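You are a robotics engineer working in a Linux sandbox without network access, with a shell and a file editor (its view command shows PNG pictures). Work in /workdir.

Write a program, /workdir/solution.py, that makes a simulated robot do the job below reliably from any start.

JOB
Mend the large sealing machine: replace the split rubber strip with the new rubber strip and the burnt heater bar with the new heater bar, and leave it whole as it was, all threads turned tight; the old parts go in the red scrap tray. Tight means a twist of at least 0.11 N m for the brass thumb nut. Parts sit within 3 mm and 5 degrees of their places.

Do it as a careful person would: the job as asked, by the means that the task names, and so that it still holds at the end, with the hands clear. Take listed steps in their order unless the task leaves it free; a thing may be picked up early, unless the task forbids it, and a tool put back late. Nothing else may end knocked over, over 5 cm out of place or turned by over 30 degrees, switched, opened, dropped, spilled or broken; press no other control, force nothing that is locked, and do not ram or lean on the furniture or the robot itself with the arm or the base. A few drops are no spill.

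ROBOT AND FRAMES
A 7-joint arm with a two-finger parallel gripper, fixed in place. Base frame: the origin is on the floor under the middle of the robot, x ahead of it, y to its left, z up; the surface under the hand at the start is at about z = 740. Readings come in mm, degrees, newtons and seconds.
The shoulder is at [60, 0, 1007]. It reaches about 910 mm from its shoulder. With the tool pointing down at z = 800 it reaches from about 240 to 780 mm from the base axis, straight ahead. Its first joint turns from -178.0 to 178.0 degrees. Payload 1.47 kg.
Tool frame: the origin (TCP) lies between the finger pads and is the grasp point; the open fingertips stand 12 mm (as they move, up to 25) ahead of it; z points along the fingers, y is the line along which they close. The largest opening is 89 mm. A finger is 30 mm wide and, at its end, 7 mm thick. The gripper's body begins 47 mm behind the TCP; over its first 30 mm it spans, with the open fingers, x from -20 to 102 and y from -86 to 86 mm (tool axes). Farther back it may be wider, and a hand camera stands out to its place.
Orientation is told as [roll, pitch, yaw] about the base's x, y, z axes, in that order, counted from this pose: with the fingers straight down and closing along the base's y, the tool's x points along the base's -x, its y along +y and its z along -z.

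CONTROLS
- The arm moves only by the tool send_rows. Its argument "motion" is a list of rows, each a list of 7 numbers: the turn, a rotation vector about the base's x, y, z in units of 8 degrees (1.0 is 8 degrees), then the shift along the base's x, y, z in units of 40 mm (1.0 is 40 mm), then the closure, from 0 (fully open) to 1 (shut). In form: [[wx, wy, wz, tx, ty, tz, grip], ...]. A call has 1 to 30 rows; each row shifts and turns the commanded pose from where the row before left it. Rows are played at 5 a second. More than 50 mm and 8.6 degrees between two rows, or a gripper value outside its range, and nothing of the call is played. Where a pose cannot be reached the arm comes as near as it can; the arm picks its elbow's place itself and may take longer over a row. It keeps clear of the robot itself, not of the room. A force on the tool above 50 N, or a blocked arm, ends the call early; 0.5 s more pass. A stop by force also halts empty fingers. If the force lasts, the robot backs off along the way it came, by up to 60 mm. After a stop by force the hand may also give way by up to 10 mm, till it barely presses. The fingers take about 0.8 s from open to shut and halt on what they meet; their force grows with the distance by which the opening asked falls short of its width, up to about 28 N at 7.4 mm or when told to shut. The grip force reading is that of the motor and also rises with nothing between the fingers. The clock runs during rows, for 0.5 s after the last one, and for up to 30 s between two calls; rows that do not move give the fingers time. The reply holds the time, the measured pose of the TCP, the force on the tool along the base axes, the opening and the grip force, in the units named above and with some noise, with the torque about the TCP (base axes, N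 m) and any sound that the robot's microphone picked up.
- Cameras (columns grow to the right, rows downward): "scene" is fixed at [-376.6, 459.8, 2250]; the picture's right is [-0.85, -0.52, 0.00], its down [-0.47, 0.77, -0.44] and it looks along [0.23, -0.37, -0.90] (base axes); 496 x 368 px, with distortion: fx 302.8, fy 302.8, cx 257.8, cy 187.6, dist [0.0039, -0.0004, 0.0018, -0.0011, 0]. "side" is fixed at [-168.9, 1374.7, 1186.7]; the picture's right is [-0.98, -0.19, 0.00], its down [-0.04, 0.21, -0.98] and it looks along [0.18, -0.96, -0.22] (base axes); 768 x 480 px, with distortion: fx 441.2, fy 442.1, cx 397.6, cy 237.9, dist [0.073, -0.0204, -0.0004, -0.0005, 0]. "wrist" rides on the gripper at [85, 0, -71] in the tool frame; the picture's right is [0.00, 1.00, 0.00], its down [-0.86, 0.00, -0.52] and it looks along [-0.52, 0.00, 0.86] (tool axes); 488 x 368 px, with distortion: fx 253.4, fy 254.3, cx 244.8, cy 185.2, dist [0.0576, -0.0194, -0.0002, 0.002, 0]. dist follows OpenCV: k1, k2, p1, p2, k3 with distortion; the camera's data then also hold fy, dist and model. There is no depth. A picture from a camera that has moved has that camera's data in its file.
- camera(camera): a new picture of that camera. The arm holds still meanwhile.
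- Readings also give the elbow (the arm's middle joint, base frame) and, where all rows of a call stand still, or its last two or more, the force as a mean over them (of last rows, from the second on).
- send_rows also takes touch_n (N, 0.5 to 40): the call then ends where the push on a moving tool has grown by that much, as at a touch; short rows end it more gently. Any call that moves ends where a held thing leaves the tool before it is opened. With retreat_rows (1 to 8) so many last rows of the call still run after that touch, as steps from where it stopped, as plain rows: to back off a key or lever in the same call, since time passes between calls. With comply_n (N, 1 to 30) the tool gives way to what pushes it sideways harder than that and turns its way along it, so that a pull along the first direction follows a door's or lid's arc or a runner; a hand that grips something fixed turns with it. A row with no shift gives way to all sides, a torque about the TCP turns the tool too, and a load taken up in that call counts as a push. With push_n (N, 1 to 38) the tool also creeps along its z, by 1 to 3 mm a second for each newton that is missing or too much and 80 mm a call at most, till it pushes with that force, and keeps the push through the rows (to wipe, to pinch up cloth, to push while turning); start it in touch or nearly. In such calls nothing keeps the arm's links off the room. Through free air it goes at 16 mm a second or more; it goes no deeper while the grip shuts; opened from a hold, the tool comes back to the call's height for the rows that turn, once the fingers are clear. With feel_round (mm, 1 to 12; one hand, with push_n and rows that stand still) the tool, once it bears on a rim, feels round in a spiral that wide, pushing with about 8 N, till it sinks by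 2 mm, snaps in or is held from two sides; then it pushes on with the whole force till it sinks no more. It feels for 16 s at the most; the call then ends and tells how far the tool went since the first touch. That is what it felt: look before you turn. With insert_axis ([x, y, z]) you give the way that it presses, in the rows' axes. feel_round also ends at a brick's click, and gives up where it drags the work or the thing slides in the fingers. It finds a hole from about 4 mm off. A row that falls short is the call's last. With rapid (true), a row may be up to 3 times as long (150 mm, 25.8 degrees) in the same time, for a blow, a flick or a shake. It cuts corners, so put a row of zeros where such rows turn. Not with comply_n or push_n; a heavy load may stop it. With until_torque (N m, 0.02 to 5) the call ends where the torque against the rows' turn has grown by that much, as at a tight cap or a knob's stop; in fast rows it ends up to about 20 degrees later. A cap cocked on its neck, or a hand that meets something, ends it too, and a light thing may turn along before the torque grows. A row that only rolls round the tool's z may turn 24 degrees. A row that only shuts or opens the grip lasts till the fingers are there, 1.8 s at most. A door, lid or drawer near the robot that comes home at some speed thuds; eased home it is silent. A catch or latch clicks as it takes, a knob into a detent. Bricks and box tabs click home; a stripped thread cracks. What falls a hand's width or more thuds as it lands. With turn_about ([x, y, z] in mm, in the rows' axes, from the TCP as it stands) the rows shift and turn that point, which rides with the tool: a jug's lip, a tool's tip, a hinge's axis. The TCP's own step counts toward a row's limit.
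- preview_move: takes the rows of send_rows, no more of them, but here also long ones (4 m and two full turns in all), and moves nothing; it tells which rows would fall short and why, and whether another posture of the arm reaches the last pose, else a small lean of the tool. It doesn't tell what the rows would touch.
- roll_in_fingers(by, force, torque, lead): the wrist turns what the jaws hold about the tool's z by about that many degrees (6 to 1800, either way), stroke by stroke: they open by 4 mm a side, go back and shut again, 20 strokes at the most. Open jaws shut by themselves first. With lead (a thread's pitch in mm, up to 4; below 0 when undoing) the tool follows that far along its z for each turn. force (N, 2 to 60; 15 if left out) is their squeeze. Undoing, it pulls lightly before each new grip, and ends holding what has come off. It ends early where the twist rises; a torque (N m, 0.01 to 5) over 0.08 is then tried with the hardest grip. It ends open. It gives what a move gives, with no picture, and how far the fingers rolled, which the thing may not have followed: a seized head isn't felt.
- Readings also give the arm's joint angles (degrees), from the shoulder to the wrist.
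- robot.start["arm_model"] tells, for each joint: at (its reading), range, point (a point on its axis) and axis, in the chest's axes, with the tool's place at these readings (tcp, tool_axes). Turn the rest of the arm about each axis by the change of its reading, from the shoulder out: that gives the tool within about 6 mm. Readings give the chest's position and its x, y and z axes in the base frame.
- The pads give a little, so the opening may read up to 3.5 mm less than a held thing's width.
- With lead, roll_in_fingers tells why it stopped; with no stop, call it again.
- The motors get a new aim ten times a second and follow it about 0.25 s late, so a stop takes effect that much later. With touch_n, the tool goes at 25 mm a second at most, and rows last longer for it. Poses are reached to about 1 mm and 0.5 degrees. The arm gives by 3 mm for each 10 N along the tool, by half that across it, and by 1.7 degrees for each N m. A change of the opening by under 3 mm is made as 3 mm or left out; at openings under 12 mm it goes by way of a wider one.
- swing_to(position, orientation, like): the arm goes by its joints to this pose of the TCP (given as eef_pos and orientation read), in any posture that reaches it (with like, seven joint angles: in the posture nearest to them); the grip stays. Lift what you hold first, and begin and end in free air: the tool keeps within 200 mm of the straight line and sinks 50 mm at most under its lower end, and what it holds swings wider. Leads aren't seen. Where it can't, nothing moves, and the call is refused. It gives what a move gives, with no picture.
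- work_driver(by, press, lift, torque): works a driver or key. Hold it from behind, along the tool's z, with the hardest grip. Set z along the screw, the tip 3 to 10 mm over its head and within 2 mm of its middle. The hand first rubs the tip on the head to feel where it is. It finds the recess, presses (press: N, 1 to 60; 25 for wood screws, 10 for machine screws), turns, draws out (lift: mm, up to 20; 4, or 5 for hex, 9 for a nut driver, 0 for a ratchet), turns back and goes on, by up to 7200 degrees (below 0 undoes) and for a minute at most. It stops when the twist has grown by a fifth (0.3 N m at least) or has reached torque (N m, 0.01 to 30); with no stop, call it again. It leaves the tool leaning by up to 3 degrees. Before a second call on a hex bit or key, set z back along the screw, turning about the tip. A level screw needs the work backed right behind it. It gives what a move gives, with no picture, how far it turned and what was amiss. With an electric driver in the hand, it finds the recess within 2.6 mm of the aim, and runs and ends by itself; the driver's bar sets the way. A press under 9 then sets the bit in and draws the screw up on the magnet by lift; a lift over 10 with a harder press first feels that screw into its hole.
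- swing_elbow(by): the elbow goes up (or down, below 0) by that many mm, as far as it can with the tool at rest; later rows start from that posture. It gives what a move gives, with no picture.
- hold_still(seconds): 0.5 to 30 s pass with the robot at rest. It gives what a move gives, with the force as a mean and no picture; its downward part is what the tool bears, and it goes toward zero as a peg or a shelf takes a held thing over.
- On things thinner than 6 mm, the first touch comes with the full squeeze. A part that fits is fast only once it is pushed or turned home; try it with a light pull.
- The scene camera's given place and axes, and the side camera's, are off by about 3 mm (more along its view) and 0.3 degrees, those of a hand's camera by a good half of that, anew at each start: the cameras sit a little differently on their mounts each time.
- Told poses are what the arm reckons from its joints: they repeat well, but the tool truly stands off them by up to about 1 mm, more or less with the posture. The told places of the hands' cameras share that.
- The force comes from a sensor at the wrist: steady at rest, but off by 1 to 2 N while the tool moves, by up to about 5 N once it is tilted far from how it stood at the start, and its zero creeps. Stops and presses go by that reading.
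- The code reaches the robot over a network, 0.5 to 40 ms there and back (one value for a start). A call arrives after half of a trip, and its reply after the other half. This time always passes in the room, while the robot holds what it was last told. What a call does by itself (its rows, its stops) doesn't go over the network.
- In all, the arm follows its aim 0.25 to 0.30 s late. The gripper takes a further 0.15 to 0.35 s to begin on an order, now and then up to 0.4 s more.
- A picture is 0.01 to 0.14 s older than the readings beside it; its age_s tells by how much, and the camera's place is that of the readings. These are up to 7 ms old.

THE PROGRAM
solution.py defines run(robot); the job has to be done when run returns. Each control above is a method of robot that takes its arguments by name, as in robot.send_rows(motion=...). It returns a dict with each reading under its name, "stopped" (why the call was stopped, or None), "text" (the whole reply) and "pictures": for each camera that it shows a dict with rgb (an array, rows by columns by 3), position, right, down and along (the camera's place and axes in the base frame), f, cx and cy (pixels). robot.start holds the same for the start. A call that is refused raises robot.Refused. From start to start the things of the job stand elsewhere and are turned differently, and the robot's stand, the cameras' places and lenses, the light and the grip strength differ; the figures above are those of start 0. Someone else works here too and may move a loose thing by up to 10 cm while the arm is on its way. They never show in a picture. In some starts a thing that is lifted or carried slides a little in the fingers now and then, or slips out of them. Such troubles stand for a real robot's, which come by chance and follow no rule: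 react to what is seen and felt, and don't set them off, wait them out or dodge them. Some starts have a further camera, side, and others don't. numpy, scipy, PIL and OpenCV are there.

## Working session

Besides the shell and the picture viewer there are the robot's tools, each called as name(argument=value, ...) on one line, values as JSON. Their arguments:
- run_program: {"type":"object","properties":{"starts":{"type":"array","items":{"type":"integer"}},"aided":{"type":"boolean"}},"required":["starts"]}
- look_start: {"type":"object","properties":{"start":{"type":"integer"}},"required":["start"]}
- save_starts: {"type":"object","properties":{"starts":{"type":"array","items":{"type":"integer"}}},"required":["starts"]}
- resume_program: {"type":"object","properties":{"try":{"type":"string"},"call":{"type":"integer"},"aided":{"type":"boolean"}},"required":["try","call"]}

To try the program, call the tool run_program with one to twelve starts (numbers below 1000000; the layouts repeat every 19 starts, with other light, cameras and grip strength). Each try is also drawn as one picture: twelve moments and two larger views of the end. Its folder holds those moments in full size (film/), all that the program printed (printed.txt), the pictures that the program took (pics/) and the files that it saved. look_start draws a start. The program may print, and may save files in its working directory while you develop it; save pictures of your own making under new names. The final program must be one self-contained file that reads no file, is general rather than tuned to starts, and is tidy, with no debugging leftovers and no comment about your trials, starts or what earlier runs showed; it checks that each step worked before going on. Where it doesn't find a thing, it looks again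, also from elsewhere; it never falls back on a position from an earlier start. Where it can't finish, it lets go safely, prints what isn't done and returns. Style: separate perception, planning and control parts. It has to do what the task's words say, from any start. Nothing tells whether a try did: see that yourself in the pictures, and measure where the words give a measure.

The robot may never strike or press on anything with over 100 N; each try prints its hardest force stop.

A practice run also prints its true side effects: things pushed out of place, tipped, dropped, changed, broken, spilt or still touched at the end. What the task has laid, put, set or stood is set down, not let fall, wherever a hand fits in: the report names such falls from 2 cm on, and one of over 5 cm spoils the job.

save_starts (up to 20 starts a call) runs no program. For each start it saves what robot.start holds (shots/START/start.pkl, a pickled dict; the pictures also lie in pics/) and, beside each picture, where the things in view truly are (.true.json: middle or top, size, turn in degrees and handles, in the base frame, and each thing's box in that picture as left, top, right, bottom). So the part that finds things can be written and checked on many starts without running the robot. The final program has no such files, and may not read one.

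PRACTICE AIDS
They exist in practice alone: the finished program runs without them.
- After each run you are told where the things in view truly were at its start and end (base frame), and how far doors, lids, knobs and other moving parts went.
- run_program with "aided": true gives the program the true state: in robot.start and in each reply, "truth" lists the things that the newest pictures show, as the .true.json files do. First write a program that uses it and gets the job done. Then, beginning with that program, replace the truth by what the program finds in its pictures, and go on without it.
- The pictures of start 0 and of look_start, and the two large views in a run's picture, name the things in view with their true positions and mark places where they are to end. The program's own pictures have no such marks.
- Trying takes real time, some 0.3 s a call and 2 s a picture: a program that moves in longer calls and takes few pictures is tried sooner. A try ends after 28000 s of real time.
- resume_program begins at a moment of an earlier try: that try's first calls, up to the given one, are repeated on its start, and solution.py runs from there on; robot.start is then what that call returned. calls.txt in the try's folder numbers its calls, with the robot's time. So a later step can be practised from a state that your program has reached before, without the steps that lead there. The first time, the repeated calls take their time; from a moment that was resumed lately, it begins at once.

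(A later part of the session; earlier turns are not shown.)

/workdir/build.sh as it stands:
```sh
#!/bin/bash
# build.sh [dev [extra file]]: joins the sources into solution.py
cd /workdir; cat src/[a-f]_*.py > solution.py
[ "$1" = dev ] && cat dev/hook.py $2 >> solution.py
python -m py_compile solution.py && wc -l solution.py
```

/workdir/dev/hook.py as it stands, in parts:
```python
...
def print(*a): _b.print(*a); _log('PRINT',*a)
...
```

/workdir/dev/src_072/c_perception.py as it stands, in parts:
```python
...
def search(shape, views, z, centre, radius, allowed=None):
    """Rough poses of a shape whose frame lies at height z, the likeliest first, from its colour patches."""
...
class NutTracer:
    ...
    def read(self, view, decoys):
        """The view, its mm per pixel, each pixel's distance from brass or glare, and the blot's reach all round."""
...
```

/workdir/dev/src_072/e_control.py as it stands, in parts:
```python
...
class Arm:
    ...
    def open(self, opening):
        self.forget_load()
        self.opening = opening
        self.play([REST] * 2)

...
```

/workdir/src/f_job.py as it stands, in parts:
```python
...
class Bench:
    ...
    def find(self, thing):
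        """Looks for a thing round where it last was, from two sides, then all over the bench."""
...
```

run_program(starts=[217,212,219,218], aided=true)

```text
start 217: the program ran to its end; ended at 936 s after 513 calls; force stops 0; side effects: none; picture: runs/076_start217/film.png
truly, at the start (base frame, mm): large vacuum sealer middle [462.0, 368.0, 759.0], turned -90.0 degrees; new heater bar middle [515.0, 88.0, 746.0], turned 8.0 degrees; brass thumb nut middle [434.0, 489.0, 776.0], turned -90.0 degrees; brass thumb nut middle [434.0, 245.0, 774.0], turned -90.0 degrees; foam ring middle [476.0, 368.0, 769.0], turned -90.0 degrees; foam ring middle [552.0, 368.0, 769.0], turned -90.0 degrees; new rubber strip middle [699.0, 285.0, 747.0], turned -92.0 degrees; split rubber strip middle [594.0, 368.0, 768.0], turned -90.0 degrees; burnt heater bar middle [434.0, 368.0, 769.0], turned -90.0 degrees; scrap top [548.0, -24.0, 744.0], turned -90.0 degrees; red scrap tray middle [548.0, -24.0, 751.0], turned -90.0 degrees
truly, at the end (base frame, mm): large vacuum sealer middle [463.0, 366.0, 759.0], turned -91.0 degrees; new heater bar middle [435.0, 367.0, 769.0], turned 89.0 degrees; brass thumb nut middle [436.0, 489.0, 776.0], turned 120.0 degrees; brass thumb nut middle [434.0, 245.0, 774.0], turned 9.0 degrees; foam ring middle [477.0, 366.0, 769.0], turned -91.0 degrees; foam ring middle [553.0, 366.0, 769.0], turned -91.0 degrees; new rubber strip middle [595.0, 365.0, 768.0], turned -91.0 degrees; split rubber strip middle [547.0, 1.0, 751.0], turned -179.0 degrees; burnt heater bar middle [547.0, -26.0, 750.0], turned 180.0 degrees; scrap top [548.0, -24.0, 744.0], turned -90.0 degrees; red scrap tray middle [548.0, -24.0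, 751.0], turned -90.0 degrees
truly, parts that move: white card box right lid wing turns from 90 (shut) to 0 (open) degrees: -0 at the start, -0 to -0 on the way, -0 at the end; large sealer lid turns from 0 (shut) to 180 (open) degrees: 180 at the start, 179.9 to 180 on the way, 180 at the end; white card box lid flap turns from 90 (shut) to 0 (open) degrees: -0.2 at the start, -0.3 to -0.1 on the way, -0.2 at the end; white card box lid turns from 90 (shut) to 0 (open) degrees: 0 at the start, 0 to 0 on the way, -0 at the end; white card box left lid wing turns from 90 (shut) to 0 (open) degrees: 0 at the start, 0 to 0.1 on the way, 0 at the end; white card box back wall turns from 90 (shut) to 0 (open) degrees: -0 at the start, -0 to -0 on the way, -0 at the end; white card box right back ear turns from 90 (shut) to 0 (open) degrees: -0 at the start, -0 to -0 on the way, -0 at the end; white card box left back ear turns from 90 (shut) to 0 (open) degrees: 0 at the start, 0 to 0 on the way, 0 at the end
A nut is tight, at 0.18 N m.
A nut is tight, at 0.18 N m.

start 212: the program ran to its end; ended at 1019 s after 582 calls; force stops 0; side effects: none; picture: runs/076_start212/film.png
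truly, at the start (base frame, mm): large vacuum sealer middle [482.0, 328.0, 758.0], turned -96.0 degrees; new heater bar middle [574.0, 105.0, 746.0], turned 175.0 degrees; brass thumb nut middle [467.0, 452.0, 773.0], turned -96.0 degrees; brass thumb nut middle [441.0, 209.0, 773.0], turned -96.0 degrees; foam ring middle [496.0, 326.0, 768.0], turned -96.0 degrees; foam ring middle [571.0, 318.0, 768.0], turned -96.0 degrees; new rubber strip middle [764.0, 300.0, 745.0], turned -107.0 degrees; split rubber strip middle [613.0, 313.0, 767.0], turned -96.0 degrees; burnt heater bar middle [454.0, 331.0, 767.0], turned -96.0 degrees; scrap top [592.0, 10.0, 744.0], turned -92.0 degrees; large sealer lid middle [585.0, 316.0, 752.0], turned to 180.0 degrees (shut 0.0, open 180.0); white card box lid flap middle [563.0, 519.0, 741.0], turned to 0.0 degrees (shut 90.0, open 0.0); white card box right lid wing middle [472.0, 598.0, 741.0], turned to 0.0 degrees (shut 90.0, open 0.0); white card box lid middle [563.0, 600.0, 741.0], turned to 0.0 degrees (shut 90.0, open 0.0)
truly, at the end (base frame, mm): large vacuum sealer middle [482.0, 328.0, 758.0], turned -96.0 degrees; new heater bar middle [454.0, 331.0, 767.0], turned -96.0 degrees; brass thumb nut middle [467.0, 452.0, 773.0], turned 102.0 degrees; brass thumb nut middle [440.0, 209.0, 773.0], turned -7.0 degrees; foam ring middle [496.0, 326.0, 768.0], turned -96.0 degrees; foam ring middle [571.0, 318.0, 768.0], turned -96.0 degrees; new rubber strip middle [613.0, 313.0, 767.0], turned 84.0 degrees; split rubber strip middle [594.0, 36.0, 751.0], turned 179.0 degrees; burnt heater bar middle [591.0, 8.0, 750.0], turned 178.0 degrees; scrap top [592.0, 10.0, 744.0], turned -92.0 degrees; red scrap tray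 middle [592.0, 10.0, 751.0], turned -92.0 degrees; large sealer lid middle [584.0, 316.0, 752.0], turned to 180.0 degrees (shut 0.0, open 180.0)
truly, parts that move: large sealer lid turns from 0 (shut) to 180 (open) degrees: 180 at the start, 180 to 180 on the way, 180 at the end; white card box lid flap turns from 90 (shut) to 0 (open) degrees: 0 at the start, 0 to 0 on the way, 0 at the end; white card box right lid wing turns from 90 (shut) to 0 (open) degrees: 0 at the start, 0 to 0 on the way, 0 at the end; white card box lid turns from 90 (shut) to 0 (open) degrees: 0 at the start, 0 to 0 on the way, 0 at the end; white card box left lid wing turns from 90 (shut) to 0 (open) degrees: 0 at the start, 0 to 0 on the way, 0 at the end; white card box right back ear turns from 90 (shut) to 0 (open) degrees: 0 at the start, 0 to 0 on the way, 0 at the end
Trouble: the thumb nut slipped from the fingers.
A nut is tight, at 0.20 N m.
A nut is tight, at 0.16 N m.

start 219: the program ran to its end; ended at 1110 s after 619 calls; force stops 0; side effects: none; picture: runs/076_start219/film.png
truly, at the start (base frame, mm): large vacuum sealer middle [431.0, 241.0, 758.0], turned -94.0 degrees; new heater bar middle [608.0, 210.0, 746.0], turned -93.0 degrees; brass thumb nut middle [412.0, 365.0, 773.0], turned -94.0 degrees; brass thumb nut middle [394.0, 122.0, 773.0], turned -94.0 degrees; foam ring middle [445.0, 240.0, 768.0], turned -94.0 degrees; foam ring middle [521.0, 234.0, 768.0], turned -94.0 degrees; new rubber strip middle [648.0, 215.0, 747.0], turned -90.0 degrees; split rubber strip middle [563.0, 231.0, 767.0], turned -94.0 degrees; burnt heater bar middle [403.0, 243.0, 767.0], turned -94.0 degrees; scrap top [481.0, -88.0, 744.0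], turned -74.0 degrees; large sealer lid middle [534.0, 233.0, 752.0], turned to 180.0 degrees (shut 0.0, open 180.0); red scrap tray middle [481.0, -88.0, 751.0], turned -74.0 degrees
truly, at the end (base frame, mm): large vacuum sealer middle [431.0, 241.0, 758.0], turned -94.0 degrees; new heater bar middle [403.0, 244.0, 767.0], turned -94.0 degrees; brass thumb nut middle [412.0, 365.0, 773.0], turned 138.0 degrees; brass thumb nut middle [394.0, 122.0, 773.0], turned -179.0 degrees; foam ring middle [445.0, 240.0, 768.0], turned -94.0 degrees; foam ring middle [521.0, 234.0, 768.0], turned -94.0 degrees; new rubber strip middle [563.0, 231.0, 767.0], turned -94.0 degrees; split rubber strip middle [475.0, -62.0, 751.0], turned -164.0 degrees; burnt heater bar middle [484.0, -89.0, 750.0], turned -165.0 degrees; scrap top [482.0, -87.0, 744.0], turned -74.0 degrees; red scrap tray middle [482.0, -87.0, 751.0], turned -74.0 degrees; large sealer lid middle [534.0, 233.0, 752.0], turned to 180.0 degrees (shut 0.0, open 180.0); leaflet middle [797.0, 143.0, 873.0], turned -98.0 degrees
truly, parts that move: large sealer lid turns from 0 (shut) to 180 (open) degrees: 180 at the start, 180 to 180 on the way, 180 at the end; white card box right lid wing turns from 90 (shut) to 0 (open) degrees: 0 at the start, 0 to 0 on the way, 0 at the end; white card box right back ear turns from 90 (shut) to 0 (open) degrees: 0 at the start, 0 to 0 on the way, 0 at the end; white card box lid flap turns from 90 (shut) to 0 (open) degrees: 0 at the start, 0 to 0 on the way, 0 at the end; white card box lid turns from 90 (shut) to 0 (open) degrees: 0 at the start, 0 to 0 on the way, 0 at the end; white card box left lid wing turns from 90 (shut) to 0 (open) degrees: 0 at the start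, 0 to 0 on the way, 0 at the end; white card box back wall turns from 90 (shut) to 0 (open) degrees: -0 at the start, -0 to -0 on the way, -0 at the end
Trouble: the fingers met something beside the new strip.
A nut is tight, at 0.16 N m.
A nut is tight, at 0.20 N m.

start 218: the program ran to its end; ended at 2169 s after 1064 calls; force stops 0; side effects: none; picture: runs/076_start218/film.png
truly, at the start (base frame, mm): large vacuum sealer middle [532.0, 161.0, 758.0], turned -93.0 degrees; new heater bar middle [714.0, 176.0, 746.0], turned -90.0 degrees; brass thumb nut middle [510.0, 284.0, 773.0], turned -93.0 degrees; brass thumb nut middle [498.0, 40.0, 773.0], turned -93.0 degrees; foam ring middle [545.0, 160.0, 768.0], turned -93.0 degrees; foam ring middle [621.0, 156.0, 768.0], turned -93.0 degrees; new rubber strip middle [766.0, 184.0, 747.0], turned -96.0 degrees; split rubber strip middle [663.0, 154.0, 767.0], turned -93.0 degrees; burnt heater bar middle [504.0, 162.0, 767.0], turned -93.0 degrees; scrap top [586.0, -140.0, 744.0], turned -79.0 degrees; white card box right lid wing middle [472.0, 498.0, 741.0], turned to 0.0 degrees (shut 90.0, open 0.0); white card box lid flap middle [563.0, 419.0, 741.0], turned to 0.0 degrees (shut 90.0, open 0.0); white card box right back ear middle [463.0, 587.0, 741.0], turned to 0.0 degrees (shut 90.0, open 0.0); white card box lid middle [563.0, 500.0, 741.0], turned to 0.0 degrees (shut 90.0, open 0.0)
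truly, at the end (base frame, mm): large vacuum sealer middle [531.0, 161.0, 758.0], turned -93.0 degrees; new heater bar middle [503.0, 162.0, 767.0], turned -93.0 degrees; brass thumb nut middle [509.0, 284.0, 773.0], turned -8.0 degrees; brass thumb nut middle [497.0, 40.0, 773.0], turned -6.0 degrees; foam ring middle [545.0, 160.0, 768.0], turned -93.0 degrees; foam ring middle [621.0, 156.0, 768.0], turned -93.0 degrees; new rubber strip middle [662.0, 154.0, 767.0], turned -93.0 degrees; split rubber strip middle [582.0, -114.0, 751.0], turned -169.0 degrees; burnt heater bar middle [587.0, -143.0, 751.0], turned -169.0 degrees; scrap top [586.0, -140.0, 744.0], turned -79.0 degrees; red scrap tray middle [586.0, -140.0, 751.0], turned -79.0 degrees; large sealer lid middle [634.0, 156.0, 752.0], turned to 180.0 degrees (shut 0.0, open 180.0)
truly, parts that move: white card box right lid wing turns from 90 (shut) to 0 (open) degrees: 0 at the start, 0 to 0 on the way, 0 at the end; white card box lid flap turns from 90 (shut) to 0 (open) degrees: 0 at the start, 0 to 0 on the way, 0 at the end; white card box right back ear turns from 90 (shut) to 0 (open) degrees: 0 at the start, 0 to 0 on the way, 0 at the end; white card box lid turns from 90 (shut) to 0 (open) degrees: 0 at the start, 0 to 0 on the way, 0 at the end; large sealer lid turns from 0 (shut) to 180 (open) degrees: 180 at the start, 180 to 180 on the way, 180 at the end; white card box left lid wing turns from 90 (shut) to 0 (open) degrees: 0 at the start, 0 to 0 on the way, 0 at the end
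Trouble: the burnt heater bar slipped from the fingers.
Trouble: the fingers did not close on the burnt heater bar as they should.
Trouble: the fingers did not close on the burnt heater bar as they should.
Trouble: the fingers did not close on the burnt heater bar as they should.
Trouble: the fingers did not close on the burnt heater bar as they should.
Trouble: the nut has fallen.
Trouble: the fingers did not close on the thumb nut as they should.
Trouble: the thumb nut slipped from the fingers.
Trouble: the thumb nut slipped from the fingers.
A nut is tight, at 0.18 N m.
A nut is tight, at 0.19 N m.
```

```bash
cd /workdir && ./build.sh; cat > dev/sum.py <<'E'
import glob,re,sys
for f in sorted(glob.glob(f'runs/{sys.argv[1]}*/log.txt')):
    t=open(f).read(); L=t.split('\n'); print(f[5:-8],'touch',re.findall(r'< touch_top (-?[\d.]+)',t),'pry',t[:t.find('> fit_strip')].count('turn_'))
    for i,l in enumerate(L):
        for name,mark in(('> feel_onto_stud','> carry_nut'),('> feel_into','d[0.0 0.0 -6')):
            if l.strip().startswith(name):
                ind=len(l)-len(l.lstrip()); n=0; q=None
                for m in L[i+1:]:
                    if len(m)-len(m.lstrip())<=ind: break
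                    n+=(mark in m) if 'stud' in name else bool(re.search(r'd\[0.0 0.0 -[\d.]+\] touch',m) and len(m)-len(m.lstrip())==ind+1)
                    g=re.search(r'q3 (-?\d+)',m); q=g.group(1) if g else q
                print('   ',l.strip()[:22],'tries',n,'q3',q,'line',i+1)
E
python dev/sum.py 076
```

```text
2097 solution.py
076_start212 touch ['-0.19', '0.02', '0.21', '0.47', '0.14', '0.27', '0.13', '-0.10', '-0.10'] pry 1
    > feel_into 4.0 1.3 2. tries 1 q3 -22 line 245
    > feel_into 15.0 5.0 1 tries 1 q3 15 line 557
    > feel_onto_stud -6.31 tries 1 q3 29 line 629
    > feel_onto_stud -6.29 tries 1 q3 25 line 687
    > feel_onto_stud -6.38 tries 1 q3 36 line 791
076_start217 touch ['-1.22', '0.19', '0.48', '1.12', '0.81', '2.40', '-0.10', '0.10', '0.10', '0.10'] pry 2
    > feel_into 4.0 1.3 2. tries 1 q3 13 line 165
    > feel_into 15.0 5.0 1 tries 1 q3 29 line 475
    > feel_onto_stud 0.029 tries 1 q3 49 line 553
    > feel_onto_stud -0.19 tries 1 q3 42 line 664
076_start218 touch ['-0.19', '-0.22', '-0.48', '-0.72', '-0.42', '2.43', '0.07', '0.23', '-0.10', '0.20'] pry 2
    > feel_into 4.0 1.3 2. tries 3 q3 3 line 164
    > feel_into 15.0 5.0 1 tries 1 q3 -22 line 717
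    > feel_onto_stud -92.9 tries 1 q3 -7 line 1024
    > feel_onto_stud -92.8 tries 1 q3 -5 line 1249
    > feel_onto_stud -2.94 tries 2 q3 30 line 1359
076_start219 touch ['-0.08', '-0.23', '0.07', '-0.29', '-0.04', '0.12', '0.18', '-0.20', '-0.10'] pry 2
    > feel_into 4.0 1.3 2. tries 1 q3 39 line 283
    > feel_into 15.0 5.0 1 tries 1 q3 22 line 611
    > feel_onto_stud -94.2 tries 5 q3 24 line 677
    > feel_onto_stud -4.15 tries 3 q3 35 line 825
```

```bash
cd /workdir && grep -c "DEV HOOK" solution.py; wc -l solution.py; awk 'length>120' solution.py | head; md5sum solution.py; ls dev; ls runs | tail -5
```

```text
0
2097 solution.py
32b3459849d4c838ef5177d2e1662916  solution.py
P.py
__pycache__
a.png
auto.py
b.png
cal.pkl
cases.py
col.py
collect.py
creep.py
crop.py
drop.py
ds.py
e1.py
ed.py
exp.py
exp_h.py
exp_t.py
hook.py
lib0.py
loc.py
loc2.py
m1.py
m_scene.png
m_side.png
m_wrist.png
mont.py
n1.py
n10.py
n11.py
n2.py
n3.py
n4.py
n5.py
n6.py
n7.py
n8.py
n9.py
nl.sh
nutexp.py
old
probe.py
showloc.py
slipexp.py
snap.py
solution_046.py
solution_055.py
solution_061.py
solution_072.py
src_021
src_031
src_034
src_044
src_053
src_054
src_058
src_061
src_072
st.py
stop5.py
sum.py
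t1.py
t2.py
t3.py
t4.py
t5.py
t6.py
t7.py
t8.py
tile.py
tr.py
tw.py
075_start217
076_start212
076_start217
076_start218
076_start219
```

```bash
cd /workdir && sed -n 1,520p solution.py
```

```text
"""Mends the large sealing machine: a new rubber strip, a new heater bar, the old ones scrapped.

All lengths are in mm and all angles in degrees, in the base frame unless told otherwise.
"""
from contextlib import suppress
from dataclasses import dataclass, field, replace
from functools import partial
from itertools import product

import cv2
import numpy as np
from scipy.spatial.transform import Rotation

# ---------------------------------------------------------------- geometry

UP = np.array([0.0, 0.0, 1.0])
STILL = np.zeros(3)
DOWNWARD = np.diag([-1.0, 1.0, -1.0])
SHOULDER = np.array([60.0, 0.0, 1007.0])
TABLE = 740.0
FULL_OPENING = 88.8
FINGERTIP = 25.0
ENDS = (1, -1)


def unit(yaw):
    return np.array([np.cos(np.radians(yaw)), np.sin(np.radians(yaw)), 0.0])


def at(point, z):
    return np.array([point[0], point[1], z], float)


def heading(vector):
    return np.degrees(np.arctan2(vector[1], vector[0]))


def azimuth(point):
    return heading(point - SHOULDER)


def span(a, b):
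    """Horizontal distance."""
    return np.hypot(a[0] - b[0], a[1] - b[1])


def wrap(angle, period=360.0):
    return (angle + period / 2) % period - period / 2


def turn(vector):
    return Rotation.from_rotvec(vector, degrees=True).as_matrix()


def tip_length(opening):
    """How far the fingertips stand ahead of the TCP."""
    return np.interp(opening, [0, 12, 20, 30, 40, 60, 88.8], [24.2, 24.9, 25.2, 24.8, 24.1, 21.0, 12.2])


@dataclass(frozen=True)
class Pose:
    """A frame. A thing's frame lies on its underside: u runs along it, v across it and w up."""

    origin: np.ndarray
    axes: np.ndarray

    @staticmethod
    def flat(origin, yaw):
        return Pose(np.array(origin, float), turn(UP * yaw))

    @property
    def yaw(self):
        return heading(self.axes[:, 0])

    @property
    def tilt(self):
        return np.degrees(np.arccos(np.clip(self.axes[2, 2], -1, 1)))

    def point(self, u, v=0.0, w=0.0):
        return self.origin + self.axes @ np.array([u, v, w])

    def place(self, points):
        return points @ self.axes.T + self.origin

    def local(self, points):
        return (points - self.origin) @ self.axes

    def moved(self, u=0.0, v=0.0, w=0.0, roll=0.0, pitch=0.0, yaw=0.0):
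        """Shifted and turned in its own axes."""
        return Pose(self.point(u, v, w), self.axes @ turn([roll, pitch, yaw]))

    def shifted(self, vector):
        return Pose(self.origin + vector, self.axes)

    def raised(self, by):
        return self.shifted(UP * by)

    def at_height(self, z):
        return Pose(at(self.origin, z), self.axes)

    def within(self, frame):
        return Pose(frame.local(self.origin), frame.axes.T @ self.axes)

    def carried(self, frame):
        return Pose(frame.place(self.origin), frame.axes @ self.axes)

    def gap(self, other, length):
        """The larger horizontal distance between the ends of a thing that long in the two poses."""
        return max(span(self.point(u), other.point(u)) for u in (-length / 2, length / 2))


ORIGIN = Pose(STILL, np.eye(3))


# ---------------------------------------------------------------- the things

# The machine's frame lies midway between the studs; its v points to the open lid.
MACHINE_LENGTH, MACHINE_V, HINGE_V = 306.0, (-23.0, 183.0), 80.0
DECK = 24.0
RING_V = (42.0, 118.0)
RING_SIZE, RING_POCKET = (219.7, 30.0, 10.0), (220.6, 30.5)
GROOVE_V, GROOVE_FLOOR = 160.0, 20.0
RECESS_FLOOR = 21.0
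STUD_U, STUD_TOP, NUT_TOP = 122.0, 36.0, 43.0

STRIP_SIZE = (210.0, 10.8, 14.0)
CROWN_RADIUS, FOOT_RADIUS = 3.3, 1.2
BAR_SIZE = (266.0, 13.8, 13.0)
BODY_LENGTH, TAB_HEIGHT = 210.0, 3.0
NUT_SIZE, NUT_HEAD, NUT_COLLAR, NUT_PITCH = (20.6, 20.6, 18.0), 11.0, 11.0, 0.7
HEAD_MIDDLE = NUT_SIZE[2] - NUT_HEAD / 2
TRAY_SIZE, TRAY_BASE, TRAY_FLOOR = (307.5, 107.5, 22.0), (304.0, 104.0), 4.0

# The solid parts of the machine and the tray, as boxes: u and v of the middle, then length, width and height.
RING_BOXES = (*((0, v + side, 220, 7, 34) for v in RING_V for side in (11.5, -11.5)),
              *((u, v, 7, 30, 34) for v in RING_V for u in (106.5, -106.5)))
MACHINE_BOXES = ((0, HINGE_V, 306, 206, DECK), *RING_BOXES, *((u, 0, 4, 4, STUD_TOP) for u in (STUD_U, -STUD_U)),
                 *((u, HINGE_V, 66, 10, 40) for u in (108, -108)), *((u, HINGE_V, 4, 190, 36) for u in (148, -148)))
SEAT_BOXES = ((0, GROOVE_V, 212, 11, DECK), (0, 0, 268, 15, DECK))
TRAY_BOXES = ((0, 0, 304, 104, TRAY_FLOOR), *((0, v, 308, 5, 22) for v in (51.5, -51.5)),
              *((u, 0, 5, 108, 22) for u in (151.5, -151.5)))

# Bounds on light, red and yellow, in tones relative to the table's wood.
BLACK_RUBBER = ((-1.6, -0.22, -0.37), (-0.4, -0.1, -0.17))
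GREY_RUBBER = ((-0.6, -0.16, -0.26), (-0.08, -0.085, -0.14))
BRIGHT_METAL = ((-0.1, -0.2, -0.33), (0.75, -0.03, 0.1))
BURNT_METAL = ((-1.7, -0.12, -0.25), (-0.35, 0.16, -0.03))
BRASS = ((-1.0, 0.0, 0.55), (0.3, 0.14, 1.0))
BURNT_BRASS = ((-1.5, 0.02, 0.22), (0.1, 0.22, 0.6))
FEET = (0, 1, -1, 2)


@dataclass(frozen=True)
class Outline:
    """A convex solid whose silhouette shows as a fall of one tone from inside to outside."""

    corners: np.ndarray
    tone: str
    sign: float = 1.0
    where: object = None


@dataclass(frozen=True)
class Shape:
    """How a thing is known: by its outlines, and from afar by patches of colour at one height.

    foot tells where its underside points: 0 down, 1 or -1 along v or against it, 2 up.
    paint and tab_paint are the least and the most light, red and yellow that a long thing shows on any side.
    least_share is how much of the outlines, along the thing and across it, a view has to bear out.
    """

    size: tuple
    outlines: tuple
    patches: tuple
    patch_height: float
    symmetry: float = 180.0
    foot: int = 0
    paint: tuple = None
    tab_paint: tuple = None
    least_share: tuple = (0.42, 0.4)


def block(u, v, w):
    return np.array([[a, b, c] for a in u for b in v for c in w], float)


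def box(size, margin=0.0):
    length, width, height = size
    return block((-length / 2 - margin, length / 2 + margin), (-width / 2 - margin, width / 2 + margin),
                 (-margin, height + margin))


def rectangle(size, v, w):
    return block((-size[0] / 2, size[0] / 2), (v - size[1] / 2, v + size[1] / 2), (w,))


def both_ends(colour, u0, u1, v0, v1):
    return (colour, u0, u1, v0, v1), (colour, -u1, -u0, v0, v1)


def both_sides(colour, u0, u1, v0, v1):
    return (colour, u0, u1, v0, v1), (colour, u0, u1, -v1, -v0)


def circles(diameter, heights, step):
    return np.array([diameter / 2 * unit(a) + UP * w for a in range(0, 360, step) for w in heights])


def nut_rims(step):
    diameter, _, height = NUT_SIZE
    return np.vstack([circles(NUT_COLLAR, (0,), step), circles(diameter, (height - NUT_HEAD, height), step)])


def nut_outline(u, top, where=None):
    """The knurled head, without the collar under it."""
    return Outline(circles(NUT_SIZE[0], (top - NUT_HEAD, top), 10) + (u, 0, 0), "yellow", 1, where)


def machine_shape(with_nuts):
    outlines = [Outline(np.vstack([rectangle(RING_SIZE, v, DECK + RING_SIZE[2]), rectangle(RING_POCKET, v, DECK)]),
                        "light", -1, lambda p, v=v: (abs(p[:, 0]) < 95) | (abs(p[:, 1] - v) < 7))
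                for v in RING_V]
    if with_nuts:
        top = DECK + NUT_SIZE[2]
        outlines += [nut_outline(u, top, lambda p: p[:, 2] > top - 8) for u in (STUD_U, -STUD_U)]
    patches = (("dark", -100, 100, 27, 57), ("dark", -100, 100, 103, 133), ("white", -60, 60, 62, 74),
               ("white", -100, 100, 139, 150), *both_ends("white", 118, 143, 25, 65),
               *both_ends("white", 118, 143, 100, 175), *both_ends("not white", 112, 132, -6, 6))
    return Shape((MACHINE_LENGTH, MACHINE_V[1] - MACHINE_V[0], DECK), tuple(outlines), patches, DECK + 4, 360.0)


def rolled(corners, size, foot):
    """A long thing's points and its size when it lies with its underside that way."""
    length, width, height = size
    size = (length, height, width) if foot % 2 else size
    return (corners - UP * height / 2) @ turn([-90 * foot, 0, 0]) + UP * size[2] / 2, size


def strip_shape(colour, paint, foot):
    length, width, height = STRIP_SIZE
    profile = [(side * (width / 2 - r + r * np.cos(a)), height / 2 + top * (height / 2 - r + r * np.sin(a)))
               for top, r in ((1, CROWN_RADIUS), (-1, FOOT_RADIUS)) for side in (1, -1)
               for a in np.linspace(0, np.pi / 2, 5)]
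    body = np.array([[u, v, w] for u in (-length / 2, length / 2) for v, w in profile])
    corners, size = rolled(body, STRIP_SIZE, foot)
    patches = (*both_ends(colour, 0, 60, -3, 3), *both_ends(colour, 60, 102, -3, 3),
               *both_sides("not " + colour, -95, 95, 13, 19), *both_ends("not " + colour, 112, 126, -4, 4),
               *both_ends("not brass", 110, 130, -4, 4))
    return Shape(size, (Outline(corners, "glow", -1),), patches, height / 2, foot=foot, paint=paint)


def bar_shape(paint, tab_paint, foot):
    length, width, height = BAR_SIZE
    half = BODY_LENGTH / 2
    tab, size = rolled(block((half, length / 2), (-width / 2, width / 2), (0, TAB_HEIGHT)), BAR_SIZE, foot)
    outlines = (Outline(rectangle((BODY_LENGTH, size[1]), 0, size[2]), "blue"),
                *(Outline(tab * (end, 1, 1), "yellow", 1, lambda p: abs(p[:, 0]) > half + 6) for end in ENDS))
    patches = (*both_ends("brass", 112, 131, -4, 4), *both_ends("not dark", 0, 98, -4, 4),
               *both_ends("not brass", 0, 95, -4, 4), *both_ends("not brass", 140, 150, -4, 4),
               ("not brass", 110, 134, 13, 19), ("not brass", -134, -110, -19, -13))
    return Shape(size, outlines, patches, height / 2, foot=foot, paint=paint, tab_paint=tab_paint)


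def tray_shape():
    length, width, height = TRAY_SIZE
    outline = Outline(np.vstack([rectangle(TRAY_SIZE, 0, height - 1), rectangle(TRAY_BASE, 0, 1)]), "red", 1,
                      lambda p: (abs(p[:, 0]) < length / 2 - 18) | (abs(p[:, 1]) < width / 2 - 18))
    patches = (*both_ends("red", 0, 110, -50, 50), *both_ends("red", 110, 150, -45, 45),
               *both_sides("not red", -140, 140, 62, 72), *both_ends("not red", 162, 172, -45, 45))
    return Shape(TRAY_SIZE, (outline,), patches, height / 2)


def nut_shape():
    patches = (("brass", -6, 6, -6, 6), *both_ends("not brass", 19, 25, -10, 10),
               *both_sides("not brass", -10, 10, 19, 25))
    return Shape(NUT_SIZE, (nut_outline(0, NUT_SIZE[2]),), patches, 13.0, 3.0, least_share=(0.66, 0.6))


MACHINE, WHOLE_MACHINE = machine_shape(False), machine_shape(True)
NEW_STRIP = tuple(strip_shape("dark", BLACK_RUBBER, foot) for foot in FEET)
OLD_STRIP = tuple(strip_shape("grey", GREY_RUBBER, foot) for foot in FEET)
NEW_BAR = tuple(bar_shape(BRIGHT_METAL, BRASS, foot) for foot in FEET)
OLD_BAR = tuple(bar_shape(BURNT_METAL, BURNT_BRASS, foot) for foot in FEET)
TRAY, NUT = tray_shape(), nut_shape()
NUT_RIMS = nut_rims(20)


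# ---------------------------------------------------------------- perception

WOOD_CHROMA = (0.16, 0.33)
MOUNT_DOUBT = np.array([2.0, 2.0, 2.5, 0.2, 0.2, 0.2])
MAP_CELL = 2.0
STIRRED, MOVED = 2.5, 5.0

# A long thing's lit top shows better than its sides, which makes it seem that much higher.
LIT_TOP = 2.0

# How far a guessed pose may be off: along u, v and w, then about them.
RESTING = (5.0, 5.0, 0.0, 0.0, 0.0, 3.0)
UNMOVED = (2.0, 2.0, 0.0, 0.0, 0.0, 0.2)
SHIMMED = (5.0, 5.0, 0.0, 0.3, 0.5, 3.0)


def ramp(x, low, high):
    return np.clip((x - low) / (high - low), 0.0, 1.0)


def sample(image, pixels):
    """Bilinear reading of an image at a two-dimensional array of pixel positions."""
    return cv2.remap(image, pixels.astype(np.float32), None, cv2.INTER_LINEAR, borderMode=cv2.BORDER_REPLICATE)


class View:
    """A wrist picture in tones relative to the table's wood, with its camera and the fingers masked.

    mount is the correction of the camera's told pose; all views share it.
    """

    def __init__(self, picture, tool, opening, mount):
        self.picture, self.tool, self.mount = picture, tool, mount
        self.told = Pose(np.array(picture["position"], float),
                         np.column_stack([picture[k] for k in ("right", "down", "along")]))
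        self.rgb = picture["rgb"].astype(np.float32)
        self.clear = np.zeros(self.rgb.shape[:2], np.uint8)
        self.clear[2:-2, 2:-2] = 1
        tip = tip_length(opening)
        for side in (1, -1):
            inner = opening / 2 - 0.5
            pad = block((-16, 16), (side * inner, side * (inner + 8.5)), (tip + 0.5, tip - 30))
            link = block((-19, 19), (side * (inner + 3), side * (inner + 24)), (tip - 42, tip - 60))
            self.hide(tool.place(np.vstack([pad, link])))
        self.hide(tool.place(block((-20, 20), (-90, 90), (tip - 62, tip - 70))))
        self.tones = self.measure_tones()

    @property
    def camera(self):
        return self.told.moved(*self.mount)

    def project(self, points, camera=None):
        """Pixel positions; points far off the optical axis land outside the picture."""
        p = (camera or self.camera).local(points)
        x, y = (np.clip(p[..., i] / np.maximum(p[..., 2], 1.0), -1.5, 1.5) for i in (0, 1))
        k1, k2, p1, p2, k3 = self.picture.get("dist", np.zeros(5))
        r2 = x * x + y * y
        radial = 1 + r2 * (k1 + r2 * (k2 + r2 * k3))
        x, y = (x * radial + 2 * p1 * x * y + p2 * (r2 + 2 * x * x),
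                y * radial + 2 * p2 * x * y + p1 * (r2 + 2 * y * y))
        f = self.picture["f"]
        return np.stack([x * f + self.picture["cx"], y * self.picture.get("fy", f) + self.picture["cy"]], -1)

    def hull(self, corners):
        return cv2.convexHull(self.project(corners).round().astype(np.int32))

    def hide(self, corners):
        """Masks a convex solid that stands in front of the scene."""
        hull = self.hull(corners)
        cv2.fillConvexPoly(self.clear, hull, 0)
        cv2.polylines(self.clear, [hull], True, 0, 7)

    def shows(self, pixels):
        rows, columns = self.clear.shape
        x, y = np.moveaxis(pixels.round().astype(int), -1, 0)
        return self.clear[np.clip(y, 0, rows - 1), np.clip(x, 0, columns - 1)] > 0

    def measure_tones(self):
        log = np.log(cv2.GaussianBlur(self.rgb, (0, 0), 0.6) + 4)
        light, red, yellow = log.mean(2), log[..., 0] - log[..., 1], log[..., 1] - log[..., 2]
        usable = (self.clear > 0) & (light > np.log(50))
        wood, level = np.array(WOOD_CHROMA), np.median(light[self.clear > 0])
        for reach in (0.14, 0.1, 0.07, 0.05):
            alike = usable & (np.hypot(red - wood[0], yellow - wood[1]) < reach)
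            if alike.mean() > 0.02:
                wood, level = np.array([np.median(red[alike]), np.median(yellow[alike])]), np.median(light[alike])
        light, red, yellow = (np.float32(t) for t in (light - level, red - wood[0], yellow - wood[1]))
        return {"light": light, "red": red, "yellow": yellow,
                "glow": light + (2 * red + yellow) / 3, "blue": light - (red + 2 * yellow) / 3}

    def colours(self):
        """How far each pixel belongs to each class of colour, from 0 to 1."""
        light, red, yellow = (self.tones[k] for k in ("light", "red", "yellow"))
        neutral = ramp(-red - yellow, 0.12, 0.28)
        scarlet = ramp(red, 0.25, 0.45) * ramp(-yellow, -0.1, 0.05)
        return {"dark": ramp(-light, 0.25, 0.6) * (1 - scarlet),
                "white": neutral * ramp(light, -0.2, 0.15),
                "grey": ramp(0.1 - red - yellow, 0.2, 0.35) * ramp(-light, -0.15, 0.05),
                "red": scarlet,
                "brass": ramp(yellow, 0.18, 0.45) * ramp(-red, -0.28, -0.18)}


def search(shape, views, z, centre, radius, allowed=None):
    """Rough poses of a shape whose frame lies at height z, the likeliest first, from its colour patches."""
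    names = sorted({patch[0].split()[-1] for patch in shape.patches})
    margin = int(max(max(map(abs, patch[1:])) for patch in shape.patches) / MAP_CELL) + 1
    inner = int(radius / MAP_CELL)
    half = inner + int(1.3 * margin) + 1
    steps = np.arange(-half, half + 1) * MAP_CELL
    x, y = np.meshgrid(steps + centre[0], steps + centre[1])
    ground = np.stack([x, y, np.full_like(x, z + shape.patch_height)], -1)
    sums, weights = np.zeros(x.shape + (len(names),), np.float32), np.zeros(x.shape, np.float32)
    for view in views:
        pixels = view.project(ground)
        rays = view.camera.origin - ground
        weight = np.float32(view.shows(pixels) * (rays[..., 2] / np.linalg.norm(rays, axis=-1)) ** 6)
        colours = view.colours()
        sums += np.stack([sample(colours[name], pixels) for name in names], -1) * weight[..., None]
        weights += weight
    layers = [np.where(weights > 1e-3, sums[..., i] / (weights + 1e-9), 0.3).astype(np.float32)
              for i in range(len(names))]

    window = np.arange(half - inner, half + inner + 1)
    du, dv = np.meshgrid(steps[window], steps[window])
    found = []
    for yaw in np.arange(0.0, shape.symmetry, 3.0):
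        spin = cv2.getRotationMatrix2D((half, half), yaw, 1.0)
        tables = {name: cv2.integral(cv2.warpAffine(layer, spin, layer.shape), sdepth=cv2.CV_32F)
                  for name, layer in zip(names, layers)}
        score = np.float32(np.hypot(du, dv) <= radius)
        for colour, *bounds in shape.patches:
            u0, u1, v0, v1 = (int(round(b / MAP_CELL)) + extra for b, extra in zip(bounds, (0, 1, 0, 1)))
            left, right, top, bottom = (slice(window[0] + k, window[-1] + k + 1) for k in (u0, u1, v0, v1))
            table = tables[colour.split()[-1]]
            share = (table[bottom, right] - table[top, right] - table[bottom, left] + table[top, left])
            share /= (u1 - u0) * (v1 - v0)
            score *= np.clip(1 - share if colour.startswith("not") else share, 0.02, 1.0)
        for _ in range(4):
            row, column = np.unravel_index(score.argmax(), score.shape)
            origin = at(centre, z) + du[row, column] * unit(yaw) + dv[row, column] * unit(yaw + 90)
            found.append((score[row, column], Pose.flat(origin, yaw)))
            score[max(row - 8, 0):row + 9, max(column - 20, 0):column + 21] = 0

    best = []
    for score, pose in sorted(found, key=lambda item: -item[0]):
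        if (score > 0.004 and len(best) < 4 and (allowed is None or allowed(pose))
                and all(span(pose.origin, other.origin) > 20 for _, other in best)):
            best.append((score, pose))
    return best


@dataclass
class Edges:
    """Points of an outline, in the thing's frame, and where one view shows them."""

    view: View
    points: np.ndarray
    normals: np.ndarray
    targets: np.ndarray
    found: np.ndarray
    across: np.ndarray

    def misses(self, pose, camera=None):
        return ((self.targets - self.view.project(pose.place(self.points), camera)) * self.normals).sum(1)


def silhouette(outline, pose, eye):
    """Points along an outline's silhouette, seen from above, and its anticlockwise direction there."""
    rays = pose.place(outline.corners) - eye
    flat = rays[:, :2] / np.maximum(-rays[:, 2:], 1.0)
    ring = outline.corners[cv2.convexHull(np.float32(flat * 1000), returnPoints=False)[:, 0]]
    points, directions = [], []
    for a, b in zip(ring, np.roll(ring, -1, 0)):
        length = np.linalg.norm(b - a)
        count = int(np.ceil(length / (1.0 if length < 40 else 3.0)))
        points += [a + (b - a) * (i + 0.5) / count for i in range(count)]
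        directions += [(b - a) / max(length, 1e-9)] * count
    points, directions = np.array(points), np.array(directions)
    keep = slice(None) if outline.where is None else outline.where(points)
    return points[keep], directions[keep]


def find_edges(view, outline, pose, reach):
    """Looks for the outline's edge within reach pixels of where the pose puts it."""
    points, directions = silhouette(outline, pose, view.camera.origin)
    pixels = view.project(pose.place(points))
    tangents = view.project(pose.place(points + 0.2 * directions)) - pixels
    tangents /= np.linalg.norm(tangents, axis=1, keepdims=True) + 1e-9
    normals = np.column_stack([-tangents[:, 1], tangents[:, 0]])
    seen = view.shows(pixels + 3 * normals) & view.shows(pixels - 3 * normals)
    if not seen.any():
        return None
    points, directions, pixels, tangents, normals = (a[seen] for a in (points, directions, pixels, tangents, normals))

    def profile(image, centres, offsets):
        spots = centres[:, None] + offsets[None, :, None] * normals[:, None]
        return sum(sample(image, spots + k * tangents[:, None]) for k in (-0.7, 0.0, 0.7)) / 3

    offsets = np.arange(-reach - 1, reach + 1.1, 0.5)
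    tone = outline.sign * profile(view.tones[outline.tone], pixels, offsets)
    fall, offsets = tone[:, :-4] - tone[:, 4:], offsets[2:-2]
    fall *= view.shows(pixels[:, None] + offsets[None, :, None] * normals[:, None])
    best = (fall * np.exp(-0.5 * (offsets / reach) ** 2)).argmax(1)
    found = (fall[np.arange(len(best)), best] > 0.08) & (best > 0) & (best < len(offsets) - 1)
    targets = pixels + offsets[best, None] * normals

    offsets = np.arange(-2.5, 2.6, 0.5)
    colour = profile(view.rgb, targets, offsets)
    step = colour[:, 8] - colour[:, 2]
    slope = np.maximum(((colour[:, 2:] - colour[:, :-2]) * step[:, None]).sum(2), 0.0)
    slope = np.maximum(slope - 0.5 * slope.max(1, keepdims=True), 0.0)
    targets += ((slope * offsets[1:-1]).sum(1) / (slope.sum(1) + 1e-9))[:, None] * normals
    return Edges(view, points, normals, targets, found, abs(directions[:, 0]) < 0.7)


@dataclass
class Fit:
    """A fitted pose, the shares of the edges along and across the thing that bear it out, and its misfit."""

    shape: Shape
    pose: Pose
    along: float = 0.0
    across: float = 0.0
    misfit: float = np.inf

    @property
    def good(self):
        return self.along > self.shape.least_share[0] and self.across > self.shape.least_share[1]


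def fit(shape, views, guess, doubt, reach=10.0, calibrate=False):
    """Fits a shape's outlines to the views' edges, starting from a guess with the given doubts.
```

```bash
cd /workdir && cp solution.py dev/solution_077.py && cp -r src dev/src_077 && python3 -m pyflakes solution.py 2>&1 | head; python3 - <<'E'
import ast,re
s=open('solution.py').read()
t=ast.parse(s)
names=[]
for n in ast.walk(t):
    if isinstance(n,(ast.FunctionDef,ast.ClassDef)): names.append(n.name)
for n in t.body:
    if isinstance(n,ast.Assign):
        for x in ast.walk(n.targets[0]):
            if isinstance(x,ast.Name): names.append(x.id)
for n in set(names):
    if len(re.findall(r'\b'+n+r'\b',s))<2: print('unused',n)
E
```

```text
python3.13: No module named pyflakes
unused run
```

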